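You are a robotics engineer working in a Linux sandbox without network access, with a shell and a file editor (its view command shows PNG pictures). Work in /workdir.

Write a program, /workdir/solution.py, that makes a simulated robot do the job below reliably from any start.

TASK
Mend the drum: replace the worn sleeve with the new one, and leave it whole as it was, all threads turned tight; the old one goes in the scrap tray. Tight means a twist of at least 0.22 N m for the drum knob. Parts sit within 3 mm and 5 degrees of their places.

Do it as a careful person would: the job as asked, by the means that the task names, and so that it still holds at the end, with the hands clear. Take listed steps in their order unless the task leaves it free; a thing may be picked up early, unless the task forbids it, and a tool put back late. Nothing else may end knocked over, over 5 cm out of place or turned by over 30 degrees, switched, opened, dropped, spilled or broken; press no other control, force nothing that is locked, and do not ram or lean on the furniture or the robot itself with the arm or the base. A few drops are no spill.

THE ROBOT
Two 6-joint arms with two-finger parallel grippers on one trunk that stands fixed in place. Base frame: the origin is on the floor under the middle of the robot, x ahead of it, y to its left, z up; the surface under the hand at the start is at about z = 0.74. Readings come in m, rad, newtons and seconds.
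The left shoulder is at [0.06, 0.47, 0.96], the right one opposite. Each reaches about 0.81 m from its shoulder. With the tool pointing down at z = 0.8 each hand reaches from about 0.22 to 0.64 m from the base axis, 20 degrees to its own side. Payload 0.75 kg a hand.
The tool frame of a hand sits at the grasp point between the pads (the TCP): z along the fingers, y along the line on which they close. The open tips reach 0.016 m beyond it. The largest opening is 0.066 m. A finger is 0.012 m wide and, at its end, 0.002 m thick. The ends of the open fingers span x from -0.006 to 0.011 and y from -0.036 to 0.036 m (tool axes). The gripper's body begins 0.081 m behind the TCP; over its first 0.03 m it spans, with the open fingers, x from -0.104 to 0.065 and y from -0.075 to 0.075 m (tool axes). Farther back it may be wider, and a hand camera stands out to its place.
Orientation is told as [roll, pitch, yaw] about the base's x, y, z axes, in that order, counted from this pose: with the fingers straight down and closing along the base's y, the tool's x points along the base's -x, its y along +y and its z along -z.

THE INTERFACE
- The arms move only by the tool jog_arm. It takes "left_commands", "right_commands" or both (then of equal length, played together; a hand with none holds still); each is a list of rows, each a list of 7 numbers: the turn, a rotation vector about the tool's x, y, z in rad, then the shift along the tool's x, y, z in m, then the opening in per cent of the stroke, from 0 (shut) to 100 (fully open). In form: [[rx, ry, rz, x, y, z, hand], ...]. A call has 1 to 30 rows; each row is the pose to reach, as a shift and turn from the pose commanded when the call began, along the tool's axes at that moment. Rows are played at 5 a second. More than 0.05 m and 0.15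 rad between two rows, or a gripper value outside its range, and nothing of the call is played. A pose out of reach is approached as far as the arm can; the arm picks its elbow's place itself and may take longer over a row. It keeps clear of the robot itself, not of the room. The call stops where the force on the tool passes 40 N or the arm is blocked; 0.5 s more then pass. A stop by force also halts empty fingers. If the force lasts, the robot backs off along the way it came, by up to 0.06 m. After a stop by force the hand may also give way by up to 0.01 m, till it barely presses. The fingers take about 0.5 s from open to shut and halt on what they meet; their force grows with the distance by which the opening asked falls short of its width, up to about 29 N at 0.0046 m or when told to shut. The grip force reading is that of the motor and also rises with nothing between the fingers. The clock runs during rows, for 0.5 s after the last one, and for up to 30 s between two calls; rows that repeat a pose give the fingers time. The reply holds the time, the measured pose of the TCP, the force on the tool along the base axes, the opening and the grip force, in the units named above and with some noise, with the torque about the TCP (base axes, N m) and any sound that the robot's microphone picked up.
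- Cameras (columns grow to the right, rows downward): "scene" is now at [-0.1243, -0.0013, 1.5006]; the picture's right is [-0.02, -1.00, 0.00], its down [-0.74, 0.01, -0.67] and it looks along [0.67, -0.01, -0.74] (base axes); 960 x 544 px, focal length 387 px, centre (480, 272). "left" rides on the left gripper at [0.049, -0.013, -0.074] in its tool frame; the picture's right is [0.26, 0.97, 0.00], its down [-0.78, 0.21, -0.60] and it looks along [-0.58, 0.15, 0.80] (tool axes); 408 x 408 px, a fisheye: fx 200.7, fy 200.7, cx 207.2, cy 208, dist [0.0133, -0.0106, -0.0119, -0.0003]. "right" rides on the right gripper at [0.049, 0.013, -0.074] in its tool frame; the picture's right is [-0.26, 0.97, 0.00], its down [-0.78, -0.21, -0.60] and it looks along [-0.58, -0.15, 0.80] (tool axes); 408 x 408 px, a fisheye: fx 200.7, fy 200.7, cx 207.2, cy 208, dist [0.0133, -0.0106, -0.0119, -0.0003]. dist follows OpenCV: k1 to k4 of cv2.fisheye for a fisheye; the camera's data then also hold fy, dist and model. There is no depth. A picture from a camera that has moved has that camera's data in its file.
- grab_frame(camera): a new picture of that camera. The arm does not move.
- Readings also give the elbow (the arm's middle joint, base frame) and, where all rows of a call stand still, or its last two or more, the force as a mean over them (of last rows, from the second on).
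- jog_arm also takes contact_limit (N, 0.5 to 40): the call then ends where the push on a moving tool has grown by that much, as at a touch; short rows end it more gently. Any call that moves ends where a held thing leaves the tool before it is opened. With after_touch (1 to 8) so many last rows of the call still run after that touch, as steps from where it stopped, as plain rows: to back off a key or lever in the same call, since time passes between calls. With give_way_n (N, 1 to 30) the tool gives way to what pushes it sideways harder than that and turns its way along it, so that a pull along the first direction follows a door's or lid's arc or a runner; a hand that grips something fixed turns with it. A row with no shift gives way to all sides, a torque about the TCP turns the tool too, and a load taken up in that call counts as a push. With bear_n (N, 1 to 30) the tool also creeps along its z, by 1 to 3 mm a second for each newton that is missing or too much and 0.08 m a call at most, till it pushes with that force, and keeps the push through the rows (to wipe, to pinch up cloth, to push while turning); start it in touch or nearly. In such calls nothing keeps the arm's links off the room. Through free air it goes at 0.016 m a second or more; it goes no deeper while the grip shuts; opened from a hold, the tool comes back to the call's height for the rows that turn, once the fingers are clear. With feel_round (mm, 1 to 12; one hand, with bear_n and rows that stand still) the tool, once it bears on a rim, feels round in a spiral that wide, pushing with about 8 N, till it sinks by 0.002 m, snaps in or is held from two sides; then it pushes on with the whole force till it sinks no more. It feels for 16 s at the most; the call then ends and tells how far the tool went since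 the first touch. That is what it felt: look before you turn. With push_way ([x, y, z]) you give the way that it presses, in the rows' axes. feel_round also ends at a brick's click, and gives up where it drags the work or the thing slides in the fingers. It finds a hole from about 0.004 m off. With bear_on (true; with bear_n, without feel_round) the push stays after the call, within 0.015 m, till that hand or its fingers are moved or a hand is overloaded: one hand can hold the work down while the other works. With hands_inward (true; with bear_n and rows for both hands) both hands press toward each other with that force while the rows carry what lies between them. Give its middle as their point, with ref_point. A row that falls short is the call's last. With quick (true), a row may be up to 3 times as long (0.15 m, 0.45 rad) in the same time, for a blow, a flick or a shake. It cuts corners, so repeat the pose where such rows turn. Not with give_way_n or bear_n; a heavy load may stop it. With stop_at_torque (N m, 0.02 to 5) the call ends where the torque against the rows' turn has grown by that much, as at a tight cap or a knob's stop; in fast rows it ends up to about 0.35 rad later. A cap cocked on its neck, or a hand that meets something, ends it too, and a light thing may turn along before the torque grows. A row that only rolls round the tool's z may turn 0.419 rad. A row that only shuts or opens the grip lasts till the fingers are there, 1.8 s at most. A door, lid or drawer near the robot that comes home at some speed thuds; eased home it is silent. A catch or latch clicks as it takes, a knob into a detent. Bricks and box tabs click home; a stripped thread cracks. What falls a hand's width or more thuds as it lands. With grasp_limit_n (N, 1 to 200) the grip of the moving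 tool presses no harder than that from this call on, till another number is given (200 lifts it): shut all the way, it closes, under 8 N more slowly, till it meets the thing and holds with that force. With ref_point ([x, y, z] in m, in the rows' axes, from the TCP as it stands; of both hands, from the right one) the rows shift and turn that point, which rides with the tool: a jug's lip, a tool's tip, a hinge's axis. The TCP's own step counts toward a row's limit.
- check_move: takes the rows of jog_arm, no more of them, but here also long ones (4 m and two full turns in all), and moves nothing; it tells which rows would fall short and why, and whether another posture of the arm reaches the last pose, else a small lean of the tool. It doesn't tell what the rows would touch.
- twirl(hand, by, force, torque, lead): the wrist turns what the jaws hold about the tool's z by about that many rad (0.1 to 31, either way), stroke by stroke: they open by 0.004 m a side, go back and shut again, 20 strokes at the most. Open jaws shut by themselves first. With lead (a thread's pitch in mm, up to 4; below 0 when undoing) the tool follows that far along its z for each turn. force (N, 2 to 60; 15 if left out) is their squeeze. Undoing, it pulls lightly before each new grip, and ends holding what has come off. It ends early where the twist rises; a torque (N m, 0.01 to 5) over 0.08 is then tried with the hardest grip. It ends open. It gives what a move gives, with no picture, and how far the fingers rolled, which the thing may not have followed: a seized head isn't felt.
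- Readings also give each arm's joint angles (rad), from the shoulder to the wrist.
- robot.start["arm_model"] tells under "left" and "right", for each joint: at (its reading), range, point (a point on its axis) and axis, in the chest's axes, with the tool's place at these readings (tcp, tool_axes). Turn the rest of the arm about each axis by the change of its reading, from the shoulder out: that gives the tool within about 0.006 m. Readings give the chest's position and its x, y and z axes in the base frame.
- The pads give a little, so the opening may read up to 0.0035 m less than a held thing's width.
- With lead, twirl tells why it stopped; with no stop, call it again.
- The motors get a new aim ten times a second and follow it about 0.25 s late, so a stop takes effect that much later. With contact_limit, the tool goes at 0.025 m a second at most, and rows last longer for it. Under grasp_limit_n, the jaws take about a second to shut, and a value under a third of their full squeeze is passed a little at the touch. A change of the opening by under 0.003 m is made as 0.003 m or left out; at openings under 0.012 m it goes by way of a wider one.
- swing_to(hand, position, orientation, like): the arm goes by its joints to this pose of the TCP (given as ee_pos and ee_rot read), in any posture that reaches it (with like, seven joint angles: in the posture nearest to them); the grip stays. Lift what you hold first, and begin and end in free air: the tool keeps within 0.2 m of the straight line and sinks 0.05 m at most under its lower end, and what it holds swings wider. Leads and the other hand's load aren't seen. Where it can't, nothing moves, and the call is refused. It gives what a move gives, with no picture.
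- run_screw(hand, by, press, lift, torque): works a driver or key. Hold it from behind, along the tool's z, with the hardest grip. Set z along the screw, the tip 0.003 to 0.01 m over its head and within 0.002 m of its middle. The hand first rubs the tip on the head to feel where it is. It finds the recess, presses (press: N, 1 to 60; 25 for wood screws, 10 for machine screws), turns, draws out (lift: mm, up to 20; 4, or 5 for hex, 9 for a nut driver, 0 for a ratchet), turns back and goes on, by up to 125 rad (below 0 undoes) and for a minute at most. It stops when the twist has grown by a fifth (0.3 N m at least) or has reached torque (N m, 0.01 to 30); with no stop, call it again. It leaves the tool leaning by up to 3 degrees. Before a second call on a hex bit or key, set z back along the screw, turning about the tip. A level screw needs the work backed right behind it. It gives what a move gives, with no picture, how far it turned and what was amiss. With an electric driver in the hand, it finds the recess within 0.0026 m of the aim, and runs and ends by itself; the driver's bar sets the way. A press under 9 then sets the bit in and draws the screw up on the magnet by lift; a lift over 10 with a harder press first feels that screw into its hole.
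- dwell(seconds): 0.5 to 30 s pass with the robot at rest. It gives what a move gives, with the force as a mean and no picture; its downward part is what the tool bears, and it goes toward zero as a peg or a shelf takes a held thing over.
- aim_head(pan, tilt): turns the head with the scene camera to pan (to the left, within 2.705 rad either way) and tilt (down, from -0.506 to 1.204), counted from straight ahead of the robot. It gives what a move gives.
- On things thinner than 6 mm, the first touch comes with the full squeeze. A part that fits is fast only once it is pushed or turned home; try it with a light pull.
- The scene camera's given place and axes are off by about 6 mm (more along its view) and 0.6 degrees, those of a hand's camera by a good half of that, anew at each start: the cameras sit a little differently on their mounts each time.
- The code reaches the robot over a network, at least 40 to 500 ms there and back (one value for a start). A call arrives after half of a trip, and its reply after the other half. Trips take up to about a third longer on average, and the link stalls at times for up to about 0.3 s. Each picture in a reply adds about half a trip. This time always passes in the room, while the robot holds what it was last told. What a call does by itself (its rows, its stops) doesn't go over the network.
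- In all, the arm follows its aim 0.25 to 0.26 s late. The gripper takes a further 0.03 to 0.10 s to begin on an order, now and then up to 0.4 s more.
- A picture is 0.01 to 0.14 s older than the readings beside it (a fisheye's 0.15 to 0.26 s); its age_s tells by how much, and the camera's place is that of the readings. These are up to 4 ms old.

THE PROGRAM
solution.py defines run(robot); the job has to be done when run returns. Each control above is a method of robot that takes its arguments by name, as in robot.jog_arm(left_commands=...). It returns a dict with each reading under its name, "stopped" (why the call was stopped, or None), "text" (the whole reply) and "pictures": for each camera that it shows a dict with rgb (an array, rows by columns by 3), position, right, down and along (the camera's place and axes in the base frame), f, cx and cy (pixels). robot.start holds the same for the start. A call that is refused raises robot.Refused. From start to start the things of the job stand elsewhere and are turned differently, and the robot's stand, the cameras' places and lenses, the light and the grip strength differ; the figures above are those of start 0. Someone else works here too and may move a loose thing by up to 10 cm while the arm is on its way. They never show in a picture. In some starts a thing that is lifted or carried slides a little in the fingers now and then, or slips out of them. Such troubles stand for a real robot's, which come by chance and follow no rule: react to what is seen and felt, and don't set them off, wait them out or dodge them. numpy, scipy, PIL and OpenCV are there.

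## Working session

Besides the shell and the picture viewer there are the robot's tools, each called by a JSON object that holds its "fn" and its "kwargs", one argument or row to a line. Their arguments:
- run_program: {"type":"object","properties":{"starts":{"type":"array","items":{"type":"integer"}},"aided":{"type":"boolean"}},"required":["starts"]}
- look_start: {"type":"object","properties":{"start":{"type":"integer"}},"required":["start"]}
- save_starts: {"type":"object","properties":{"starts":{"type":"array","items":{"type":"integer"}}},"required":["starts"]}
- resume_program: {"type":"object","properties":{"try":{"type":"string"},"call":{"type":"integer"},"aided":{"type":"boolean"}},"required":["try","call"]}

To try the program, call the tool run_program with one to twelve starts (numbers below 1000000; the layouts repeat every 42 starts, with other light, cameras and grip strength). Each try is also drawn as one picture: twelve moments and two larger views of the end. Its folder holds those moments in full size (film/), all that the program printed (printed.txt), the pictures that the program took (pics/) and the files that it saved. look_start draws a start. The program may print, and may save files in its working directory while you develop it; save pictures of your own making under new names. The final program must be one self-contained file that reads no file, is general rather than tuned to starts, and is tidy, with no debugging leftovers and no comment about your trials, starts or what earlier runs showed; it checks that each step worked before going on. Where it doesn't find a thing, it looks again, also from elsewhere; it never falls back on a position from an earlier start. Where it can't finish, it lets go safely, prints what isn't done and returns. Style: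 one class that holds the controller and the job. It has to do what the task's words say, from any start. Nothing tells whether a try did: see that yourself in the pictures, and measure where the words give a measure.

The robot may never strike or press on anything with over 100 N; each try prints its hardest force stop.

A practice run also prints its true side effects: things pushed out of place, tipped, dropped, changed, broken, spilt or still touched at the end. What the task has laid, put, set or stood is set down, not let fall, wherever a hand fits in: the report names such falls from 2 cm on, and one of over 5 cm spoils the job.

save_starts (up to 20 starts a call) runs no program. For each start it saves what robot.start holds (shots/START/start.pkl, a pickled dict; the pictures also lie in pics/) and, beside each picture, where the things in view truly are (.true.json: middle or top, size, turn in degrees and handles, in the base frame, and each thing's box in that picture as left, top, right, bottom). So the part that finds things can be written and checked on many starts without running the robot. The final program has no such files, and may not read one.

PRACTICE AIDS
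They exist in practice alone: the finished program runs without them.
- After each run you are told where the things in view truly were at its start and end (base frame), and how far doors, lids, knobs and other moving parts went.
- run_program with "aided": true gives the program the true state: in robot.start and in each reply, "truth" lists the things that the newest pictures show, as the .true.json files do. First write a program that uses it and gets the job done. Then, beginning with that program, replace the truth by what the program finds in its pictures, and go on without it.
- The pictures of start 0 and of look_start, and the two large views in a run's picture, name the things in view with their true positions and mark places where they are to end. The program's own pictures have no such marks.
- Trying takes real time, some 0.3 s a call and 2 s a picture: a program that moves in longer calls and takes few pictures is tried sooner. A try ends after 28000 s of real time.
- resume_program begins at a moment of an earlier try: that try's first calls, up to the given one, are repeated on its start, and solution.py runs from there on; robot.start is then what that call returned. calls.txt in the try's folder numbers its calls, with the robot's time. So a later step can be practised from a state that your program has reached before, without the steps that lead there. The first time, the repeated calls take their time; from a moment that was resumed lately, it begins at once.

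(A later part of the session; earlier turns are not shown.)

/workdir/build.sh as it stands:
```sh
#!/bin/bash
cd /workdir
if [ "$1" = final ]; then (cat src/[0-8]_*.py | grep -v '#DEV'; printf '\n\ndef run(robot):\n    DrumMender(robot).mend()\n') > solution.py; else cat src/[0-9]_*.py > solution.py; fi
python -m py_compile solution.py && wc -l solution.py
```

View /workdir/runs/062_start52/film.png

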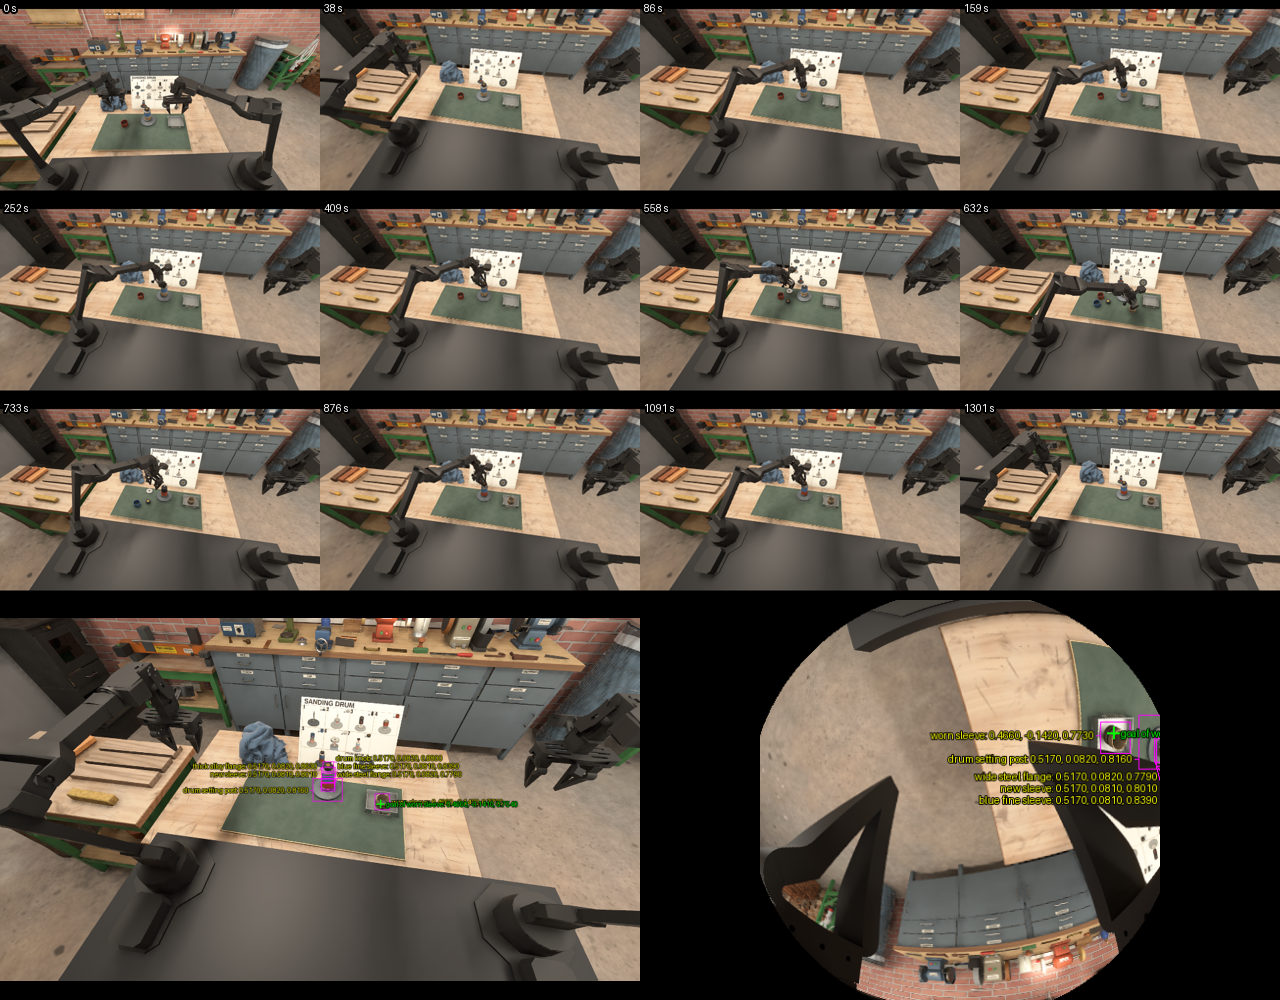

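```bash
cd /workdir && sed -n '/gripped knob/,$p' runs/062_start52/notes.txt | grep -E ' (post|screw|work|over|wind) ' | cut -c1-125 | head -70
```

```text
553 t850   pic98 m0.26 post [496.9  78.  760.2] q0.76 true [0.5, 0.076, 0.816] -61.0 0
556 t852   pic99 m0.22 post [496.9  77.9 760.3] q0.78 true [0.5, 0.076, 0.816] -61.0 0
556 t852 over [495.   78.8 910.3] [ 12.8 -10.7] roll -0.003 w 0.0353 Fz 5.0 Tz 0.04 load-post [ -0.   -0.6 896.9]
557 t854 work 0.0000 [495.7  78.1 908.2] [ 13.5 -12. ] roll 0.003 w 0.0353 Fz 2.7 Tz -0.02 load-post [  0.9  -1.7 894.9]
558 t855 work 0.0020 [495.4  82.2 908.1] [ 13.6 -11.5] roll -0.002 w 0.0353 Fz -1.8 Tz -0.02 load-post [  0.5   2.7 894.8]
559 t857 work 0.0020 [495.1  79.5 903.5] [ 12.9 -11.2] roll 0.001 w 0.0353 Fz -1.4 Tz -0.05 load-post [  0.    0.  890.1]
564 t864   pic100 m0.67 post [496.7  77.8 760.1] q0.82 true [0.5, 0.076, 0.816] -61.0 0
569 t877 screw 10.0 due 8.0 [497.7  83.8 908. ] [ -5.9 -24.4] roll -1.093 w 0.0353 Fz 4.8 Tz -0.0
573 t884   pic101 m0.66 post [496.9  77.5 760.3] q0.81 true [0.5, 0.076, 0.816] -61.0 0
583 t901 screw 8.9 due 7.5 [497.9  82.7 905.8] [ -6.3 -24.4] roll -1.099 w 0.0353 Fz -0.4 Tz -0.08
587 t908   pic102 m0.66 post [497.2  77.5 760. ] q0.81 true [0.5, 0.076, 0.816] -61.0 0
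591 t918 screw 8.6 due 7.0 [498.   83.5 903.1] [ -7.1 -26.6] roll -1.110 w 0.0353 Fz 3.7 Tz -0.02
595 t925   pic103 m0.67 post [497.2  77.4 760.1] q0.82 true [0.5, 0.076, 0.816] -61.0 0
599 t935 screw 8.3 due 6.5 [498.3  83.3 904.8] [ -6.6 -26.5] roll -1.094 w 0.0353 Fz -6.7 Tz -0.1
603 t942   pic104 m0.68 post [497.4  77.6 760.1] q0.79 true [0.5, 0.075, 0.816] -61.0 0
607 t953 screw 7.5 due 6.0 [498.6  83.9 904.4] [ -6.6 -26.8] roll -1.095 w 0.0355 Fz 1.6 Tz -0.06
611 t960   pic105 m0.68 post [497.6  77.1 760. ] q0.81 true [0.501, 0.075, 0.816] -61.0 0
615 t970 screw 7.3 due 5.5 [499.   83.4 903.9] [ -6.5 -26.7] roll -1.098 w 0.0355 Fz 4.8 Tz -0.03
619 t977   pic106 m0.66 post [497.8  77.5 760. ] q0.82 true [0.501, 0.075, 0.816] -61.0 0
625 t989 screw 6.4 due 5.0 [498.4  81.9 901.5] [ -6.8 -26.6] roll -1.111 w 0.0353 Fz 1.2 Tz -0.07
629 t997   pic107 m0.67 post [498.  77. 760.] q0.82 true [0.501, 0.075, 0.816] -61.0 0
633 t1006 screw 6.0 due 4.5 [498.7  83.2 901.2] [ -6.4 -26.6] roll -1.088 w 0.0353 Fz -3.2 Tz -0.08
637 t1014   pic108 m0.68 post [497.8  76.8 760.1] q0.82 true [0.501, 0.075, 0.816] -61.0 0
641 t1024 screw 5.6 due 4.0 [500.   83.9 902.7] [ -6.3 -26.7] roll -1.090 w 0.0355 Fz 3.7 Tz -0.03
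645 t1031   pic109 m0.66 post [498.3  77.  760.1] q0.79 true [0.502, 0.075, 0.816] -61.0 0
653 t1045 screw 5.0 due 3.5 [503.1  85.1 902.7] [ -5.9 -26.7] roll -1.085 w 0.0355 Fz 4.7 Tz -0.03
657 t1053   pic110 m0.66 post [501.8  77.4 760.2] q0.82 true [0.505, 0.076, 0.816] -65.0 0
666 t1068 screw 4.7 due 3.0 [506.7  86.  899.4] [ -5.8 -26.4] roll -1.084 w 0.0355 Fz -0.9 Tz 0.0
670 t1075   pic111 m0.63 post [505.6  78.7 760.2] q0.78 true [0.509, 0.077, 0.816] -68.0 0
678 t1092 screw 3.8 due 2.5 [507.5  85.7 899.1] [ -6.6 -26.6] roll -1.111 w 0.0355 Fz 5.1 Tz -0.0
682 t1099   pic112 m0.65 post [505.8  78.3 760.3] q0.75 true [0.509, 0.076, 0.816] -68.0 0
688 t1111 screw 3.5 due 2.0 [507.7  84.7 899.2] [ -6.9 -29.1] roll -1.094 w 0.0353 Fz 0.8 Tz 0.02
692 t1118   pic113 m0.63 post [506.3  78.4 760. ] q0.78 true [0.51, 0.076, 0.816] -68.0 0
696 t1128 screw 2.9 due 1.5 [507.9  84.6 899.8] [ -7.1 -29.2] roll -1.107 w 0.0353 Fz 3.5 Tz 0.07
700 t1136   pic114 m0.65 post [506.6  78.2 760. ] q0.76 true [0.51, 0.076, 0.816] -68.0 0
704 t1145 screw 2.6 due 1.0 [508.8  84.9 899.6] [ -6.6 -29.1] roll -1.091 w 0.0353 Fz -1.4 Tz -0.19
708 t1153   pic115 m0.63 post [507.1  78.4 760.1] q0.76 true [0.51, 0.076, 0.816] -69.0 0
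712 t1163 screw 2.1 due 0.5 [510.8  85.8 898.9] [ -6.3 -29.4] roll -1.085 w 0.0353 Fz 6.7 Tz -0.06
717 t1170   pic116 m0.18 post [509.2  78.3 760.1] q0.83 true [0.512, 0.077, 0.816] -70.0 0
725 t1179 wind [0.33 0.25 0.24] [506.7  81.  896.1] [ 12.  -11.6] roll -0.080 w 0.0353 Fz 0.0 Tz 0.24
729 t1183 screw 0.7 due 0.3 [508.7  82.  896.2] [  3.2 -16.1] roll -0.676 w 0.0353 Fz -6.0 Tz -0.11
733 t1189   pic117 m0.44 post [509.1  78.2 760.2] q0.86 true [0.512, 0.077, 0.816] -70.0 0
737 t1193 wind [0.33 0.23 0.25] [507.   79.  897.3] [15.5 -5.6] roll 0.325 w 0.0353 Fz -8.5 Tz 0.25
743 t1200 screw 0.5 due 0.1 [508.4  81.2 896.8] [  3.  -16.3] roll -0.686 w 0.0353 Fz -6.4 Tz -0.03
747 t1206   pic118 m0.42 post [508.7  78.5 759.9] q0.82 true [0.512, 0.077, 0.816] -71.0 0
753 t1213 wind [0.33 0.21 0.28] [506.4  79.5 896.6] [15.9 -5.9] roll 0.312 w 0.0353 Fz -3.0 Tz 0.28
759 t1220 screw 0.6 due -0.1 [508.6  81.4 895.8] [  2.8 -16.5] roll -0.695 w 0.0353 Fz 3.3 Tz -0.06
763 t1225   pic119 m0.44 post [508.6  78.7 760.2] q0.81 true [0.512, 0.077, 0.816] -71.0 0
769 t1232 wind [0.33 0.2  0.28] [505.6  80.  894.6] [15.3 -6.1] roll 0.295 w 0.0353 Fz -5.8 Tz 0.28
775 t1239 screw 0.1 due -0.4 [508.1  82.2 894.1] [  2.9 -16.5] roll -0.698 w 0.0353 Fz -0.1 Tz -0.09
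779 t1245   pic120 m0.42 post [508.7  78.6 760.1] q0.78 true [0.512, 0.077, 0.816] -71.0 0
784 t1250 wind [0.33 0.2  0.25] [505.4  80.3 896.1] [15.3 -5.8] roll 0.294 w 0.0353 Fz -7.7 Tz 0.25
790 t1258 screw 0.0 due -0.6 [512.9  87.7 895.8] [  3.3 -15.8] roll -0.676 w 0.0353 Fz -12.2 Tz 0.04
794 t1264   pic121 m0.45 post [513.3  84.9 760.2] q0.79 true [0.517, 0.083, 0.816] -78.0 0
803 t1273 wind [0.33 0.38 0.28 0.67 0.59] [510.   84.7 894.3] [15.6 -5.5] roll 0.267 w 0.0353 Fz -4.2 Tz 0.59
810 t1280 wind [0.33 0.56 0.71] [510.3  85.4 894.2] [15.5 -5.7] roll 0.247 w 0.0353 Fz -1.2 Tz 0.71
815 t1286   pic122 m0.42 post [513.6  84.1 759.9] q0.79 true [0.517, 0.082, 0.816] -80.0 0
```

```bash
cd /workdir && rm -rf runs/062_*/pics && cp -r src src_062 && ./build.sh final && awk 'length>120' solution.py; python -m pyflakes solution.py 2>&1 | head; grep -nE 'truth|DEV|open\(|pickle|self\.(say|note|seen|heard|trouble)' solution.py; python - <<'E'
import ast,re
src=open('/workdir/solution.py').read()
t=ast.parse(src)
names=[n.name for n in ast.walk(t) if isinstance(n,ast.FunctionDef)]+[x.id for n in t.body if isinstance(n,ast.Assign) for x in ast.walk(n.targets[0]) if isinstance(x,ast.Name)]
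print([n for n in names if len(re.findall(r'\b'+n+r'\b',src))<2])
E
grep -n '#' solution.py | cut -c1-150; tail -8 solution.py
```

```text
1348 solution.py
python3.13: No module named pyflakes
['__init__']
10:DOWN = np.diag([-1.0, 1.0, -1.0])       # the tool's axes with the fingers straight down
11:JOINTS = [0, 1, 3, 4, 5, 6]             # the readings that belong to real joints
13:STAND_X, STAND_Z = 0.17, 0.835          # the upper front edge of the robot's stand
17:TRAVEL_Z = MAT_Z + 0.19                 # from here on a held part clears the post
23:NEAR_SEAT = 0.0025                      # the gap seen under the knob from which on it may be tight
24:BINDING = 0.33                          # the twist read at the 0.22 N m asked for, with the wrist's friction
25:TIGHT = 0.47                            # the same with a margin
26:EASY = 0.004                            # the margin of reach and of room that is sought
28:BACK_LEANS = (-0.15, -0.3, -0.45)       # for what stands close to the robot
31:# Points in the tool's frame: on the fingers' rail, the open fingers, the bracket ahead and the camera behind.
38:# Balls that cover a finger: the place along the tool's z, and the radius.
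41:# Middle and half range of each colour as (ln R/G, ln B/G, ln G), counted from the mat's colour, and whether it glares.
52:GLARE = np.float32([0, 0, 3])           # stands for the colour of what is too bright for the camera
217:        self.fitter = None              # the arm that works at the post
219:    # ------------------------------------------------------------------ the arms' model
312:    # ------------------------------------------------------------------ motion
448:    # ------------------------------------------------------------------ pictures
732:    # ------------------------------------------------------------------ keeping track of the things
828:    # ------------------------------------------------------------------ planning
930:    # ------------------------------------------------------------------ taking and leaving parts
1104:    # ------------------------------------------------------------------ the knob
1251:                self.wind_up(arm)       # makes good what the test may have undone
1264:    # ------------------------------------------------------------------ the job
            try:
                withdraw()
            except failures as error:
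                print(f"The hands may not be free and clear, as {error}.")


def run(robot):
    DrumMender(robot).mend()
```

{"fn": "run_program", "kwargs": {
  "starts": [4064,4065,4066,4067,4068,4069,4070,4071,4072,4073]
}}

```text
start 4064: the program ran to its end; ended at 740 s after 518 calls; force stops 0; side effects: none; picture: runs/063_start4064/film.png
truly, at the start (base frame, m): drum setting post middle [0.386, 0.104, 0.816], turned -116.0 degrees; wide steel flange middle [0.386, 0.104, 0.779], turned -116.0 degrees; new sleeve middle [0.419, 0.315, 0.769], turned 141.0 degrees; blue fine sleeve middle [0.386, 0.104, 0.839], turned -116.0 degrees; thick alloy flange middle [0.386, 0.104, 0.864], turned -116.0 degrees; drum knob middle [0.386, 0.104, 0.88], turned -116.0 degrees; worn sleeve middle [0.386, 0.104, 0.801], turned -116.0 degrees; scrap tray top [0.56, 0.13, 0.754], turned -79.0 degrees; sanding drum parts board middle [0.435, 0.147, 0.745], turned -93.0 degrees; scrap tray middle [0.56, 0.13, 0.764], turned -79.0 degrees
truly, at the end (base frame, m): drum setting post middle [0.388, 0.106, 0.816], turned -119.0 degrees; wide steel flange middle [0.388, 0.105, 0.779], turned -119.0 degrees; new sleeve middle [0.388, 0.106, 0.801], turned 116.0 degrees; blue fine sleeve middle [0.387, 0.106, 0.839], turned -119.0 degrees; thick alloy flange middle [0.388, 0.106, 0.864], turned -124.0 degrees; drum knob middle [0.388, 0.106, 0.88], turned 87.0 degrees; worn sleeve middle [0.561, 0.13, 0.773], turned -67.0 degrees; scrap tray top [0.56, 0.13, 0.754], turned -79.0 degrees
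The drum is mended, and the worn sleeve is in the scrap tray.

start 4065: the program ran to its end; ended at 814 s after 591 calls; force stops 0; side effects: none; picture: runs/063_start4065/film.png
truly, at the start (base frame, m): drum setting post middle [0.517, 0.148, 0.816], turned -78.0 degrees; wide steel flange middle [0.517, 0.148, 0.779], turned -78.0 degrees; new sleeve middle [0.512, 0.302, 0.769], turned 7.0 degrees; blue fine sleeve middle [0.517, 0.148, 0.839], turned -78.0 degrees; thick alloy flange middle [0.517, 0.148, 0.864], turned -78.0 degrees; drum knob middle [0.517, 0.148, 0.88], turned -78.0 degrees; worn sleeve middle [0.517, 0.148, 0.801], turned -78.0 degrees; scrap tray top [0.535, -0.133, 0.754], turned -89.0 degrees; sanding drum parts board middle [0.471, 0.116, 0.745], turned -89.0 degrees; scrap tray middle [0.535, -0.133, 0.764], turned -89.0 degrees
truly, at the end (base frame, m): drum setting post middle [0.514, 0.152, 0.816], turned -82.0 degrees; wide steel flange middle [0.514, 0.151, 0.779], turned -81.0 degrees; new sleeve middle [0.514, 0.151, 0.801], turned -15.0 degrees; blue fine sleeve middle [0.514, 0.152, 0.839], turned -80.0 degrees; thick alloy flange middle [0.514, 0.152, 0.864], turned -81.0 degrees; drum knob middle [0.514, 0.152, 0.88], turned 112.0 degrees; worn sleeve middle [0.535, -0.134, 0.773], turned -116.0 degrees; scrap tray top [0.535, -0.133, 0.754], turned -89.0 degrees
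The drum is mended, and the worn sleeve is in the scrap tray.

start 4066: the program ran to its end; ended at 745 s after 557 calls; force stops 0; side effects: none; picture: runs/063_start4066/film.png
truly, at the start (base frame, m): drum setting post middle [0.338, 0.007, 0.816], turned -115.0 degrees; wide steel flange middle [0.338, 0.007, 0.779], turned -115.0 degrees; new sleeve middle [0.434, 0.129, 0.769], turned -175.0 degrees; blue fine sleeve middle [0.338, 0.007, 0.839], turned -115.0 degrees; thick alloy flange middle [0.338, 0.007, 0.864], turned -115.0 degrees; drum knob middle [0.338, 0.007, 0.88], turned -115.0 degrees; worn sleeve middle [0.338, 0.007, 0.801], turned -115.0 degrees; scrap tray top [0.423, -0.254, 0.754], turned -95.0 degrees; sanding drum parts board middle [0.385, 0.0, 0.745], turned -95.0 degrees; scrap tray middle [0.423, -0.254, 0.764], turned -95.0 degrees; sanding drum leaflet middle [0.713, -0.084, 0.873], turned -95.0 degrees
truly, at the end (base frame, m): drum setting post middle [0.339, 0.009, 0.816], turned -120.0 degrees; wide steel flange middle [0.34, 0.009, 0.779], turned -121.0 degrees; new sleeve middle [0.34, 0.009, 0.801], turned 164.0 degrees; blue fine sleeve middle [0.34, 0.009, 0.839], turned -138.0 degrees; thick alloy flange middle [0.34, 0.009, 0.863], turned -120.0 degrees; drum knob middle [0.339, 0.009, 0.88], turned 89.0 degrees; worn sleeve middle [0.422, -0.255, 0.773], turned 156.0 degrees; scrap tray top [0.424, -0.254, 0.754], turned -95.0 degrees; scrap tray middle [0.424, -0.254, 0.764], turned -95.0 degrees
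The drum is mended, and the worn sleeve is in the scrap tray.

start 4067: the program ran to its end; ended at 702 s after 516 calls; force stops 0; side effects: none; picture: runs/063_start4067/film.png
truly, at the start (base frame, m): drum setting post middle [0.404, 0.182, 0.816], turned -133.0 degrees; wide steel flange middle [0.404, 0.182, 0.779], turned -133.0 degrees; new sleeve middle [0.324, 0.374, 0.769], turned 133.0 degrees; blue fine sleeve middle [0.404, 0.182, 0.839], turned -133.0 degrees; thick alloy flange middle [0.404, 0.182, 0.864], turned -133.0 degrees; drum knob middle [0.404, 0.182, 0.88], turned -133.0 degrees; worn sleeve middle [0.404, 0.182, 0.801], turned -133.0 degrees; scrap tray top [0.375, -0.003, 0.754], turned -91.0 degrees; scrap tray middle [0.375, -0.003, 0.764], turned -91.0 degrees; sanding drum parts board middle [0.319, 0.248, 0.745], turned -91.0 degrees; sanding drum leaflet middle [0.661, 0.055, 0.873], turned -98.0 degrees
truly, at the end (base frame, m): drum setting post middle [0.402, 0.182, 0.816], turned -140.0 degrees; wide steel flange middle [0.402, 0.182, 0.779], turned -140.0 degrees; new sleeve middle [0.402, 0.182, 0.801], turned 103.0 degrees; blue fine sleeve middle [0.402, 0.182, 0.839], turned -142.0 degrees; thick alloy flange middle [0.402, 0.182, 0.864], turned -141.0 degrees; drum knob middle [0.402, 0.182, 0.88], turned -82.0 degrees; worn sleeve middle [0.376, -0.006, 0.773], turned -30.0 degrees; scrap tray top [0.375, -0.003, 0.754], turned -91.0 degrees; sanding drum parts board middle [0.319, 0.248, 0.745], turned -91.0 degrees
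The drum is mended, and the worn sleeve is in the scrap tray.

start 4068: the program ran to its end; ended at 777 s after 523 calls; force stops 0; side effects: none; picture: runs/063_start4068/film.png
truly, at the start (base frame, m): drum setting post middle [0.407, 0.057, 0.816], turned -82.0 degrees; wide steel flange middle [0.407, 0.057, 0.779], turned -82.0 degrees; new sleeve middle [0.395, 0.196, 0.769], turned 59.0 degrees; blue fine sleeve middle [0.407, 0.057, 0.839], turned -82.0 degrees; thick alloy flange middle [0.407, 0.057, 0.864], turned -82.0 degrees; drum knob middle [0.407, 0.057, 0.88], turned -82.0 degrees; worn sleeve middle [0.407, 0.057, 0.801], turned -82.0 degrees; scrap tray top [0.562, 0.189, 0.754], turned 71.0 degrees; sanding drum parts board middle [0.458, 0.1, 0.745], turned -90.0 degrees; scrap tray middle [0.562, 0.189, 0.764], turned 71.0 degrees
truly, at the end (base frame, m): drum setting post middle [0.407, 0.056, 0.816], turned -86.0 degrees; wide steel flange middle [0.406, 0.056, 0.779], turned -87.0 degrees; new sleeve middle [0.406, 0.056, 0.801], turned 46.0 degrees; blue fine sleeve middle [0.406, 0.056, 0.839], turned -86.0 degrees; thick alloy flange middle [0.406, 0.056, 0.864], turned -86.0 degrees; drum knob middle [0.407, 0.056, 0.88], turned -15.0 degrees; worn sleeve middle [0.562, 0.189, 0.773], turned -61.0 degrees; scrap tray top [0.562, 0.189, 0.754], turned 71.0 degrees
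The drum is mended, and the worn sleeve is in the scrap tray.

start 4069: the program ran to its end; ended at 790 s after 659 calls; force stops 0; side effects: none; picture: runs/063_start4069/film.png
truly, at the start (base frame, m): drum setting post middle [0.401, 0.129, 0.816], turned -49.0 degrees; wide steel flange middle [0.401, 0.129, 0.779], turned -49.0 degrees; new sleeve middle [0.466, 0.279, 0.769], turned 126.0 degrees; blue fine sleeve middle [0.401, 0.129, 0.839], turned -49.0 degrees; thick alloy flange middle [0.401, 0.129, 0.864], turned -49.0 degrees; drum knob middle [0.401, 0.129, 0.88], turned -49.0 degrees; worn sleeve middle [0.401, 0.129, 0.801], turned -49.0 degrees; scrap tray top [0.419, -0.158, 0.754], turned -89.0 degrees; sanding drum parts board middle [0.356, 0.091, 0.745], turned -89.0 degrees; scrap tray middle [0.419, -0.158, 0.764], turned -89.0 degrees
truly, at the end (base frame, m): drum setting post middle [0.397, 0.129, 0.816], turned -58.0 degrees; wide steel flange middle [0.397, 0.129, 0.779], turned -60.0 degrees; new sleeve middle [0.397, 0.13, 0.801], turned 93.0 degrees; blue fine sleeve middle [0.397, 0.129, 0.839], turned -60.0 degrees; thick alloy flange middle [0.397, 0.129, 0.864], turned -58.0 degrees; drum knob middle [0.397, 0.129, 0.88], turned 41.0 degrees; worn sleeve middle [0.419, -0.159, 0.773], turned -89.0 degrees; scrap tray top [0.419, -0.158, 0.754], turned -89.0 degrees
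The drum is mended, and the worn sleeve is in the scrap tray.

start 4070: the program ran to its end; ended at 746 s after 541 calls; force stops 0; side effects: none; picture: runs/063_start4070/film.png
truly, at the start (base frame, m): drum setting post middle [0.36, 0.17, 0.816], turned -113.0 degrees; wide steel flange middle [0.36, 0.17, 0.779], turned -113.0 degrees; new sleeve middle [0.349, 0.41, 0.769], turned 74.0 degrees; blue fine sleeve middle [0.36, 0.17, 0.839], turned -113.0 degrees; thick alloy flange middle [0.36, 0.17, 0.864], turned -113.0 degrees; drum knob middle [0.36, 0.17, 0.88], turned -113.0 degrees; worn sleeve middle [0.36, 0.17, 0.801], turned -113.0 degrees; scrap tray top [0.384, -0.14, 0.754], turned -93.0 degrees; scrap tray middle [0.384, -0.14, 0.764], turned -93.0 degrees; sanding drum parts board middle [0.336, 0.112, 0.745], turned -93.0 degrees; sanding drum leaflet middle [0.664, -0.081, 0.873], turned -84.0 degrees
truly, at the end (base frame, m): drum setting post middle [0.36, 0.168, 0.816], turned -114.0 degrees; wide steel flange middle [0.36, 0.168, 0.779], turned -115.0 degrees; new sleeve middle [0.36, 0.168, 0.801], turned 38.0 degrees; blue fine sleeve middle [0.361, 0.169, 0.839], turned -114.0 degrees; thick alloy flange middle [0.36, 0.168, 0.864], turned -117.0 degrees; drum knob middle [0.36, 0.168, 0.88], turned 114.0 degrees; worn sleeve middle [0.382, -0.143, 0.773], turned -147.0 degrees; scrap tray top [0.384, -0.14, 0.754], turned -93.0 degrees
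The drum is mended, and the worn sleeve is in the scrap tray.

start 4071: the program ran to its end; ended at 829 s after 550 calls; force stops 0; side effects: none; picture: runs/063_start4071/film.png
truly, at the start (base frame, m): drum setting post middle [0.457, -0.067, 0.816], turned -111.0 degrees; wide steel flange middle [0.457, -0.067, 0.779], turned -111.0 degrees; new sleeve middle [0.526, 0.263, 0.769], turned -118.0 degrees; blue fine sleeve middle [0.457, -0.067, 0.839], turned -111.0 degrees; thick alloy flange middle [0.457, -0.067, 0.864], turned -111.0 degrees; drum knob middle [0.457, -0.067, 0.88], turned -111.0 degrees; worn sleeve middle [0.457, -0.067, 0.801], turned -111.0 degrees; scrap tray top [0.502, -0.23, 0.754], turned -91.0 degrees; scrap tray middle [0.502, -0.23, 0.764], turned -91.0 degrees; sanding drum parts board middle [0.447, 0.021, 0.745], turned -91.0 degrees
truly, at the end (base frame, m): drum setting post middle [0.456, -0.066, 0.816], turned -116.0 degrees; wide steel flange middle [0.456, -0.067, 0.779], turned -117.0 degrees; rubber drum core middle [0.456, -0.066, 0.82], turned -117.0 degrees; new sleeve middle [0.456, -0.066, 0.801], turned -177.0 degrees; blue fine sleeve middle [0.456, -0.066, 0.839], turned -127.0 degrees; thick alloy flange middle [0.456, -0.066, 0.863], turned -116.0 degrees; drum knob middle [0.456, -0.066, 0.88], turned 74.0 degrees; worn sleeve middle [0.504, -0.23, 0.773], turned -128.0 degrees; scrap tray top [0.502, -0.23, 0.754], turned -91.0 degrees; scrap tray middle [0.502, -0.23, 0.764], turned -91.0 degrees
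The drum is mended, and the worn sleeve is in the scrap tray.

start 4072: the program ran to its end; ended at 699 s after 528 calls; force stops 0; side effects: none; picture: runs/063_start4072/film.png
truly, at the start (base frame, m): drum setting post middle [0.364, -0.069, 0.816], turned -99.0 degrees; wide steel flange middle [0.364, -0.069, 0.779], turned -99.0 degrees; new sleeve middle [0.371, 0.14, 0.769], turned 17.0 degrees; blue fine sleeve middle [0.364, -0.069, 0.839], turned -99.0 degrees; thick alloy flange middle [0.364, -0.069, 0.864], turned -99.0 degrees; drum knob middle [0.364, -0.069, 0.88], turned -99.0 degrees; worn sleeve middle [0.364, -0.069, 0.801], turned -99.0 degrees; scrap tray top [0.39, -0.22, 0.754], turned -89.0 degrees; sanding drum parts board middle [0.325, 0.029, 0.745], turned -89.0 degrees; scrap tray middle [0.39, -0.22, 0.764], turned -89.0 degrees; sanding drum leaflet middle [0.657, -0.085, 0.873], turned -80.0 degrees
truly, at the end (base frame, m): drum setting post middle [0.364, -0.066, 0.816], turned -101.0 degrees; wide steel flange middle [0.364, -0.066, 0.779], turned -100.0 degrees; rubber drum core middle [0.364, -0.066, 0.82], turned -101.0 degrees; new sleeve middle [0.365, -0.066, 0.801], turned -74.0 degrees; blue fine sleeve middle [0.365, -0.065, 0.839], turned -35.0 degrees; thick alloy flange middle [0.365, -0.066, 0.864], turned -101.0 degrees; drum knob middle [0.364, -0.066, 0.88], turned 87.0 degrees; worn sleeve middle [0.392, -0.219, 0.773], turned -114.0 degrees; scrap tray top [0.39, -0.22, 0.754], turned -89.0 degrees; scrap tray middle [0.39, -0.22, 0.764], turned -89.0 degrees
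The drum is mended, and the worn sleeve is in the scrap tray.

start 4073: the program ran to its end; ended at 656 s after 502 calls; force stops 0; side effects: none; picture: runs/063_start4073/film.png
truly, at the start (base frame, m): drum setting post middle [0.492, 0.226, 0.816], turned -123.0 degrees; wide steel flange middle [0.492, 0.226, 0.779], turned -123.0 degrees; new sleeve middle [0.365, 0.392, 0.769], turned -153.0 degrees; blue fine sleeve middle [0.492, 0.226, 0.839], turned -123.0 degrees; thick alloy flange middle [0.492, 0.226, 0.864], turned -123.0 degrees; drum knob middle [0.492, 0.226, 0.88], turned -123.0 degrees; worn sleeve middle [0.492, 0.226, 0.801], turned -123.0 degrees; scrap tray top [0.475, 0.019, 0.754], turned -86.0 degrees; scrap tray middle [0.475, 0.019, 0.764], turned -86.0 degrees; sanding drum parts board middle [0.398, 0.264, 0.745], turned -86.0 degrees; blue work t-shirt middle [0.712, 0.529, 0.784], its own corners (two of the hem, then the upper outer ends) [[0.618, 0.521, 0.743], [0.722, 0.547, 0.742], [0.631, 0.401, 0.752], [0.643, 0.589, 0.741]], the middle of its top edge [0.822, 0.497, 0.745], 12% lying open; sanding drum leaflet middle [0.713, 0.093, 0.873], turned -87.0 degrees
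truly, at the end (base frame, m): drum setting post middle [0.493, 0.227, 0.816], turned -133.0 degrees; wide steel flange middle [0.493, 0.228, 0.779], turned -133.0 degrees; new sleeve middle [0.492, 0.227, 0.801], turned -179.0 degrees; blue fine sleeve middle [0.492, 0.227, 0.839], turned -135.0 degrees; thick alloy flange middle [0.493, 0.227, 0.864], turned -136.0 degrees; drum knob middle [0.493, 0.227, 0.88], turned 57.0 degrees; worn sleeve middle [0.475, 0.018, 0.773], turned -142.0 degrees; scrap tray top [0.475, 0.019, 0.754], turned -86.0 degrees; sanding drum parts board middle [0.398, 0.264, 0.745], turned -86.0 degrees
The drum is mended, and the worn sleeve is in the scrap tray.
```

```bash
cd /workdir && cp solution.py dev/solution_063.py && rm -rf runs/063_*/pics
```

```text
(no output)
```

{"fn": "run_program", "kwargs": {
  "starts": [5040,5041,5042,5043,5044,5045,5046,5047,5048,5049,5050]
}}

```text
start 5040: the program ran to its end; ended at 773 s after 532 calls; force stops 0; side effects: none; picture: runs/064_start5040/film.png
truly, at the start (base frame, m): drum setting post middle [0.355, 0.092, 0.816], turned -106.0 degrees; wide steel flange middle [0.355, 0.092, 0.779], turned -106.0 degrees; new sleeve middle [0.487, 0.282, 0.769], turned -104.0 degrees; blue fine sleeve middle [0.355, 0.092, 0.839], turned -106.0 degrees; thick alloy flange middle [0.355, 0.092, 0.864], turned -106.0 degrees; drum knob middle [0.355, 0.092, 0.88], turned -106.0 degrees; worn sleeve middle [0.355, 0.092, 0.801], turned -106.0 degrees; scrap tray top [0.486, -0.165, 0.754], turned -88.0 degrees; scrap tray middle [0.486, -0.165, 0.764], turned -88.0 degrees; sanding drum parts board middle [0.416, 0.083, 0.745], turned -88.0 degrees
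truly, at the end (base frame, m): drum setting post middle [0.357, 0.09, 0.816], turned -110.0 degrees; wide steel flange middle [0.357, 0.09, 0.779], turned -111.0 degrees; new sleeve middle [0.358, 0.09, 0.801], turned -137.0 degrees; blue fine sleeve middle [0.357, 0.089, 0.839], turned -111.0 degrees; thick alloy flange middle [0.358, 0.09, 0.864], turned -109.0 degrees; drum knob middle [0.357, 0.09, 0.88], turned 97.0 degrees; worn sleeve middle [0.483, -0.166, 0.773], turned -111.0 degrees; scrap tray top [0.486, -0.165, 0.754], turned -88.0 degrees
The drum is mended, and the worn sleeve is in the scrap tray.

start 5041: the program ran to its end; ended at 600 s after 499 calls; force stops 0; side effects: none; picture: runs/064_start5041/film.png
truly, at the start (base frame, m): drum setting post middle [0.31, 0.28, 0.816], turned -149.0 degrees; wide steel flange middle [0.31, 0.28, 0.779], turned -149.0 degrees; new sleeve middle [0.332, 0.427, 0.769], turned -8.0 degrees; blue fine sleeve middle [0.31, 0.28, 0.839], turned -149.0 degrees; thick alloy flange middle [0.31, 0.28, 0.864], turned -149.0 degrees; drum knob middle [0.31, 0.28, 0.88], turned -149.0 degrees; worn sleeve middle [0.31, 0.28, 0.801], turned -149.0 degrees; scrap tray top [0.396, -0.041, 0.754], turned -94.0 degrees; scrap tray middle [0.396, -0.041, 0.764], turned -94.0 degrees; sanding drum parts board middle [0.352, 0.212, 0.745], turned -94.0 degrees; sanding drum leaflet middle [0.661, 0.032, 0.873], turned -91.0 degrees
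truly, at the end (base frame, m): drum setting post middle [0.31, 0.275, 0.816], turned -158.0 degrees; wide steel flange middle [0.311, 0.275, 0.779], turned -158.0 degrees; new sleeve middle [0.31, 0.275, 0.801], turned -45.0 degrees; blue fine sleeve middle [0.31, 0.275, 0.839], turned -158.0 degrees; thick alloy flange middle [0.31, 0.275, 0.864], turned -151.0 degrees; drum knob middle [0.31, 0.275, 0.88], turned 35.0 degrees; worn sleeve middle [0.396, -0.044, 0.773], turned -101.0 degrees; scrap tray top [0.396, -0.042, 0.754], turned -94.0 degrees; sanding drum parts board middle [0.352, 0.211, 0.745], turned -94.0 degrees
The drum is mended, and the worn sleeve is in the scrap tray.

start 5042: the program ran to its end; ended at 752 s after 563 calls; force stops 0; side effects: none; picture: runs/064_start5042/film.png
truly, at the start (base frame, m): drum setting post middle [0.321, 0.175, 0.816], turned -104.0 degrees; wide steel flange middle [0.321, 0.175, 0.779], turned -104.0 degrees; new sleeve middle [0.453, 0.18, 0.769], turned 23.0 degrees; blue fine sleeve middle [0.321, 0.175, 0.839], turned -104.0 degrees; thick alloy flange middle [0.321, 0.175, 0.864], turned -104.0 degrees; drum knob middle [0.321, 0.175, 0.88], turned -104.0 degrees; worn sleeve middle [0.321, 0.175, 0.801], turned -104.0 degrees; scrap tray top [0.443, -0.163, 0.754], turned -92.0 degrees; sanding drum parts board middle [0.39, 0.088, 0.745], turned -92.0 degrees; scrap tray middle [0.443, -0.163, 0.764], turned -92.0 degrees; sanding drum leaflet middle [0.734, -0.062, 0.873], turned -86.0 degrees; blue work t-shirt middle [0.712, 0.429, 0.784], its own corners (two of the hem, then the upper outer ends) [[0.618, 0.421, 0.743], [0.722, 0.447, 0.742], [0.631, 0.301,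 0.752], [0.643, 0.489, 0.741]], the middle of its top edge [0.822, 0.397, 0.745], 12% lying open
truly, at the end (base frame, m): drum setting post middle [0.318, 0.176, 0.816], turned -109.0 degrees; wide steel flange middle [0.317, 0.176, 0.779], turned -110.0 degrees; new sleeve middle [0.317, 0.176, 0.801], turned 3.0 degrees; blue fine sleeve middle [0.317, 0.176, 0.839], turned -111.0 degrees; thick alloy flange middle [0.318, 0.176, 0.864], turned -105.0 degrees; drum knob middle [0.318, 0.176, 0.88], turned -17.0 degrees; worn sleeve middle [0.443, -0.163, 0.773], turned -141.0 degrees; scrap tray top [0.443, -0.163, 0.754], turned -92.0 degrees
The drum is mended, and the worn sleeve is in the scrap tray.

start 5043: the program ran to its end; ended at 793 s after 521 calls; force stops 0; side effects: none; picture: runs/064_start5043/film.png
truly, at the start (base frame, m): drum setting post middle [0.394, -0.072, 0.816], turned -137.0 degrees; wide steel flange middle [0.394, -0.072, 0.779], turned -137.0 degrees; new sleeve middle [0.409, 0.084, 0.769], turned 117.0 degrees; blue fine sleeve middle [0.394, -0.072, 0.839], turned -137.0 degrees; thick alloy flange middle [0.394, -0.072, 0.864], turned -137.0 degrees; drum knob middle [0.394, -0.072, 0.88], turned -137.0 degrees; worn sleeve middle [0.394, -0.072, 0.801], turned -137.0 degrees; scrap tray top [0.468, -0.267, 0.754], turned -90.0 degrees; sanding drum parts board middle [0.408, -0.017, 0.745], turned -90.0 degrees; scrap tray middle [0.468, -0.267, 0.764], turned -90.0 degrees
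truly, at the end (base frame, m): drum setting post middle [0.391, -0.07, 0.816], turned -147.0 degrees; wide steel flange middle [0.391, -0.07, 0.779], turned -148.0 degrees; rubber drum core middle [0.391, -0.07, 0.82], turned -151.0 degrees; new sleeve middle [0.391, -0.07, 0.801], turned 74.0 degrees; blue fine sleeve middle [0.391, -0.07, 0.839], turned -151.0 degrees; thick alloy flange middle [0.391, -0.07, 0.863], turned -149.0 degrees; drum knob middle [0.391, -0.07, 0.88], turned 56.0 degrees; worn sleeve middle [0.468, -0.266, 0.773], turned -162.0 degrees; scrap tray top [0.468, -0.267, 0.754], turned -90.0 degrees; scrap tray middle [0.468, -0.267, 0.764], turned -90.0 degrees
The drum is mended, and the worn sleeve is in the scrap tray.

start 5044: the program ran to its end; ended at 690 s after 543 calls; force stops 0; side effects: none; picture: runs/064_start5044/film.png
truly, at the start (base frame, m): drum setting post middle [0.428, 0.126, 0.816], turned -141.0 degrees; wide steel flange middle [0.428, 0.126, 0.779], turned -141.0 degrees; new sleeve middle [0.41, 0.282, 0.769], turned -74.0 degrees; blue fine sleeve middle [0.428, 0.126, 0.839], turned -141.0 degrees; thick alloy flange middle [0.428, 0.126, 0.864], turned -141.0 degrees; drum knob middle [0.428, 0.126, 0.88], turned -141.0 degrees; worn sleeve middle [0.428, 0.126, 0.801], turned -141.0 degrees; scrap tray top [0.42, -0.049, 0.754], turned -93.0 degrees; scrap tray middle [0.42, -0.049, 0.764], turned -93.0 degrees; sanding drum parts board middle [0.372, 0.204, 0.745], turned -93.0 degrees
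truly, at the end (base frame, m): drum setting post middle [0.426, 0.125, 0.816], turned -153.0 degrees; wide steel flange middle [0.426, 0.125, 0.779], turned -154.0 degrees; new sleeve middle [0.426, 0.125, 0.801], turned -102.0 degrees; blue fine sleeve middle [0.426, 0.124, 0.839], turned -154.0 degrees; thick alloy flange middle [0.427, 0.125, 0.864], turned -156.0 degrees; drum knob middle [0.426, 0.125, 0.88], turned -79.0 degrees; worn sleeve middle [0.418, -0.048, 0.773], turned -176.0 degrees; scrap tray top [0.42, -0.049, 0.754], turned -93.0 degrees; sanding drum parts board middle [0.372, 0.203, 0.745], turned -93.0 degrees
The drum is mended, and the worn sleeve is in the scrap tray.

start 5045: the program ran to its end; ended at 634 s after 514 calls; force stops 0; side effects: none; picture: runs/064_start5045/film.png
truly, at the start (base frame, m): drum setting post middle [0.424, 0.152, 0.816], turned -76.0 degrees; wide steel flange middle [0.424, 0.152, 0.779], turned -76.0 degrees; new sleeve middle [0.424, 0.356, 0.769], turned -7.0 degrees; blue fine sleeve middle [0.424, 0.152, 0.839], turned -76.0 degrees; thick alloy flange middle [0.424, 0.152, 0.864], turned -76.0 degrees; drum knob middle [0.424, 0.152, 0.88], turned -76.0 degrees; worn sleeve middle [0.424, 0.152, 0.801], turned -76.0 degrees; scrap tray top [0.423, -0.027, 0.754], turned -86.0 degrees; scrap tray middle [0.423, -0.027, 0.764], turned -86.0 degrees; sanding drum leaflet middle [0.663, 0.056, 0.873], turned -87.0 degrees; sanding drum parts board middle [0.345, 0.219, 0.745], turned -86.0 degrees
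truly, at the end (base frame, m): drum setting post middle [0.426, 0.156, 0.816], turned -94.0 degrees; wide steel flange middle [0.426, 0.156, 0.779], turned -94.0 degrees; new sleeve middle [0.426, 0.157, 0.801], turned -50.0 degrees; blue fine sleeve middle [0.425, 0.157, 0.839], turned -93.0 degrees; thick alloy flange middle [0.426, 0.156, 0.863], turned -96.0 degrees; drum knob middle [0.426, 0.156, 0.88], turned -30.0 degrees; worn sleeve middle [0.422, -0.028, 0.773], turned -89.0 degrees; scrap tray top [0.423, -0.027, 0.754], turned -86.0 degrees; sanding drum parts board middle [0.346, 0.218, 0.745], turned -86.0 degrees; blue work t-shirt middle [0.662, 0.479, 0.784], its own corners (two of the hem, then the upper outer ends) [[0.568, 0.471, 0.743], [0.672, 0.497, 0.742], [0.581, 0.351, 0.752], [0.593, 0.539, 0.741]], the middle of its top edge [0.772, 0.447, 0.745], 12% lying open
The drum is mended, and the worn sleeve is in the scrap tray.

start 5046: the program ran to its end; ended at 752 s after 549 calls; force stops 0; side effects: none; picture: runs/064_start5046/film.png
truly, at the start (base frame, m): drum setting post middle [0.361, 0.127, 0.816], turned -130.0 degrees; wide steel flange middle [0.361, 0.127, 0.779], turned -130.0 degrees; new sleeve middle [0.292, 0.348, 0.769], turned -94.0 degrees; blue fine sleeve middle [0.361, 0.127, 0.839], turned -130.0 degrees; thick alloy flange middle [0.361, 0.127, 0.864], turned -130.0 degrees; drum knob middle [0.361, 0.127, 0.88], turned -130.0 degrees; worn sleeve middle [0.361, 0.127, 0.801], turned -130.0 degrees; scrap tray top [0.436, -0.074, 0.754], turned -89.0 degrees; sanding drum parts board middle [0.371, 0.174, 0.745], turned -89.0 degrees; scrap tray middle [0.436, -0.074, 0.764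], turned -89.0 degrees
truly, at the end (base frame, m): drum setting post middle [0.363, 0.126, 0.816], turned -131.0 degrees; wide steel flange middle [0.363, 0.126, 0.779], turned -129.0 degrees; new sleeve middle [0.363, 0.126, 0.801], turned -118.0 degrees; blue fine sleeve middle [0.363, 0.125, 0.839], turned -130.0 degrees; thick alloy flange middle [0.363, 0.126, 0.863], turned -126.0 degrees; drum knob middle [0.363, 0.126, 0.88], turned 84.0 degrees; worn sleeve middle [0.437, -0.077, 0.773], turned -141.0 degrees; scrap tray top [0.437, -0.074, 0.754], turned -89.0 degrees; sanding drum parts board middle [0.371, 0.174, 0.745], turned -89.0 degrees
The drum is mended, and the worn sleeve is in the scrap tray.

start 5047: the program ran to its end; ended at 646 s after 530 calls; force stops 0; side effects: none; picture: runs/064_start5047/film.png
truly, at the start (base frame, m): drum setting post middle [0.317, 0.21, 0.816], turned -38.0 degrees; wide steel flange middle [0.317, 0.21, 0.779], turned -38.0 degrees; new sleeve middle [0.383, 0.416, 0.769], turned -94.0 degrees; blue fine sleeve middle [0.317, 0.21, 0.839], turned -38.0 degrees; thick alloy flange middle [0.317, 0.21, 0.864], turned -38.0 degrees; drum knob middle [0.317, 0.21, 0.88], turned -38.0 degrees; worn sleeve middle [0.317, 0.21, 0.801], turned -38.0 degrees; scrap tray top [0.374, -0.064, 0.754], turned -90.0 degrees; sanding drum parts board middle [0.313, 0.185, 0.745], turned -90.0 degrees; blue work t-shirt middle [0.662, 0.48, 0.784], its own corners (two of the hem, then the upper outer ends) [[0.568, 0.472, 0.743], [0.672, 0.498, 0.742], [0.581, 0.351, 0.752], [0.593, 0.539, 0.741]], the middle of its top edge [0.772, 0.448, 0.745], 12% lying open
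truly, at the end (base frame, m): drum setting post middle [0.318, 0.21, 0.816], turned -40.0 degrees; wide steel flange middle [0.318, 0.21, 0.779], turned -40.0 degrees; new sleeve middle [0.318, 0.209, 0.801], turned -133.0 degrees; blue fine sleeve middle [0.318, 0.209, 0.839], turned -38.0 degrees; thick alloy flange middle [0.318, 0.209, 0.864], turned -6.0 degrees; drum knob middle [0.318, 0.21, 0.88], turned 168.0 degrees; worn sleeve middle [0.372, -0.065, 0.773], turned -52.0 degrees; scrap tray top [0.374, -0.064, 0.754], turned -90.0 degrees; blue work t-shirt middle [0.662, 0.48, 0.784], its own corners (two of the hem, then the upper outer ends) [[0.568, 0.472, 0.743], [0.672, 0.498, 0.742], [0.581, 0.351, 0.752], [0.593, 0.539, 0.741]], the middle of its top edge [0.772, 0.448, 0.745], 12% lying open; sanding drum parts board middle [0.313, 0.185, 0.745], turned -90.0 degrees
An attempt to take the flange off failed, as the flange slipped out of the fingers.
The drum is mended, and the worn sleeve is in the scrap tray.

start 5048: the program ran to its end; ended at 667 s after 520 calls; force stops 0; side effects: none; picture: runs/064_start5048/film.png
truly, at the start (base frame, m): drum setting post middle [0.322, 0.107, 0.816], turned -79.0 degrees; wide steel flange middle [0.322, 0.107, 0.779], turned -79.0 degrees; new sleeve middle [0.444, 0.156, 0.769], turned -32.0 degrees; blue fine sleeve middle [0.322, 0.107, 0.839], turned -79.0 degrees; thick alloy flange middle [0.322, 0.107, 0.864], turned -79.0 degrees; drum knob middle [0.322, 0.107, 0.88], turned -79.0 degrees; worn sleeve middle [0.322, 0.107, 0.801], turned -79.0 degrees; scrap tray top [0.488, 0.053, 0.754], turned 0.0 degrees; sanding drum parts board middle [0.387, 0.045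, 0.745], turned -88.0 degrees; scrap tray middle [0.488, 0.053, 0.764], turned 0.0 degrees
truly, at the end (base frame, m): drum setting post middle [0.322, 0.106, 0.816], turned -92.0 degrees; wide steel flange middle [0.321, 0.106, 0.779], turned -92.0 degrees; new sleeve middle [0.321, 0.106, 0.801], turned -58.0 degrees; blue fine sleeve middle [0.321, 0.106, 0.839], turned -93.0 degrees; thick alloy flange middle [0.322, 0.106, 0.863], turned -90.0 degrees; drum knob middle [0.322, 0.106, 0.88], turned 131.0 degrees; worn sleeve middle [0.487, 0.053, 0.773], turned -70.0 degrees; scrap tray top [0.488, 0.053, 0.754], turned 0.0 degrees
The drum is mended, and the worn sleeve is in the scrap tray.

start 5049: the program ran to its end; ended at 643 s after 505 calls; force stops 0; side effects: none; picture: runs/064_start5049/film.png
truly, at the start (base frame, m): drum setting post middle [0.336, 0.125, 0.816], turned -47.0 degrees; wide steel flange middle [0.336, 0.125, 0.779], turned -47.0 degrees; new sleeve middle [0.361, 0.293, 0.769], turned 34.0 degrees; blue fine sleeve middle [0.336, 0.125, 0.839], turned -47.0 degrees; thick alloy flange middle [0.336, 0.125, 0.864], turned -47.0 degrees; drum knob middle [0.336, 0.125, 0.88], turned -47.0 degrees; worn sleeve middle [0.336, 0.125, 0.801], turned -47.0 degrees; scrap tray top [0.432, -0.191, 0.754], turned -92.0 degrees; sanding drum parts board middle [0.382, 0.061, 0.745], turned -92.0 degrees; scrap tray middle [0.432, -0.191, 0.764], turned -92.0 degrees; sanding drum leaflet middle [0.741, -0.099, 0.873], turned -93.0 degrees
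truly, at the end (base frame, m): drum setting post middle [0.335, 0.123, 0.816], turned -51.0 degrees; wide steel flange middle [0.335, 0.124, 0.779], turned -51.0 degrees; new sleeve middle [0.335, 0.123, 0.801], turned 9.0 degrees; blue fine sleeve middle [0.335, 0.123, 0.839], turned -44.0 degrees; thick alloy flange middle [0.335, 0.123, 0.863], turned -48.0 degrees; drum knob middle [0.335, 0.123, 0.88], turned 159.0 degrees; worn sleeve middle [0.432, -0.192, 0.773], turned -76.0 degrees; scrap tray top [0.432, -0.191, 0.754], turned -92.0 degrees; scrap tray middle [0.432, -0.191, 0.764], turned -92.0 degrees
The drum is mended, and the worn sleeve is in the scrap tray.

start 5050: the program ran to its end; ended at 1414 s after 877 calls; force stops 0; side effects: none; picture: runs/064_start5050/film.png
truly, at the start (base frame, m): drum setting post middle [0.499, 0.081, 0.816], turned -67.0 degrees; wide steel flange middle [0.499, 0.081, 0.779], turned -67.0 degrees; new sleeve middle [0.459, 0.265, 0.769], turned -44.0 degrees; blue fine sleeve middle [0.499, 0.081, 0.839], turned -67.0 degrees; thick alloy flange middle [0.499, 0.081, 0.864], turned -67.0 degrees; drum knob middle [0.499, 0.081, 0.88], turned -67.0 degrees; worn sleeve middle [0.499, 0.081, 0.801], turned -67.0 degrees; scrap tray top [0.466, -0.141, 0.754], turned -92.0 degrees; sanding drum parts board middle [0.413, 0.111, 0.745], turned -92.0 degrees; scrap tray middle [0.466, -0.141, 0.764], turned -92.0 degrees
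truly, at the end (base frame, m): drum setting post middle [0.499, 0.072, 0.816], turned -73.0 degrees; wide steel flange middle [0.499, 0.072, 0.779], turned -71.0 degrees; new sleeve middle [0.499, 0.072, 0.801], turned -65.0 degrees; blue fine sleeve middle [0.499, 0.072, 0.839], turned -63.0 degrees; thick alloy flange middle [0.499, 0.072, 0.864], turned -72.0 degrees; drum knob middle [0.499, 0.072, 0.88], turned -73.0 degrees; worn sleeve middle [0.464, -0.139, 0.773], turned -96.0 degrees; scrap tray top [0.466, -0.141, 0.754], turned -92.0 degrees
The drum is mended, and the worn sleeve is in the scrap tray.
```

```bash
cd /workdir && rm -rf runs/064_*/pics
```

```text
(no output)
```

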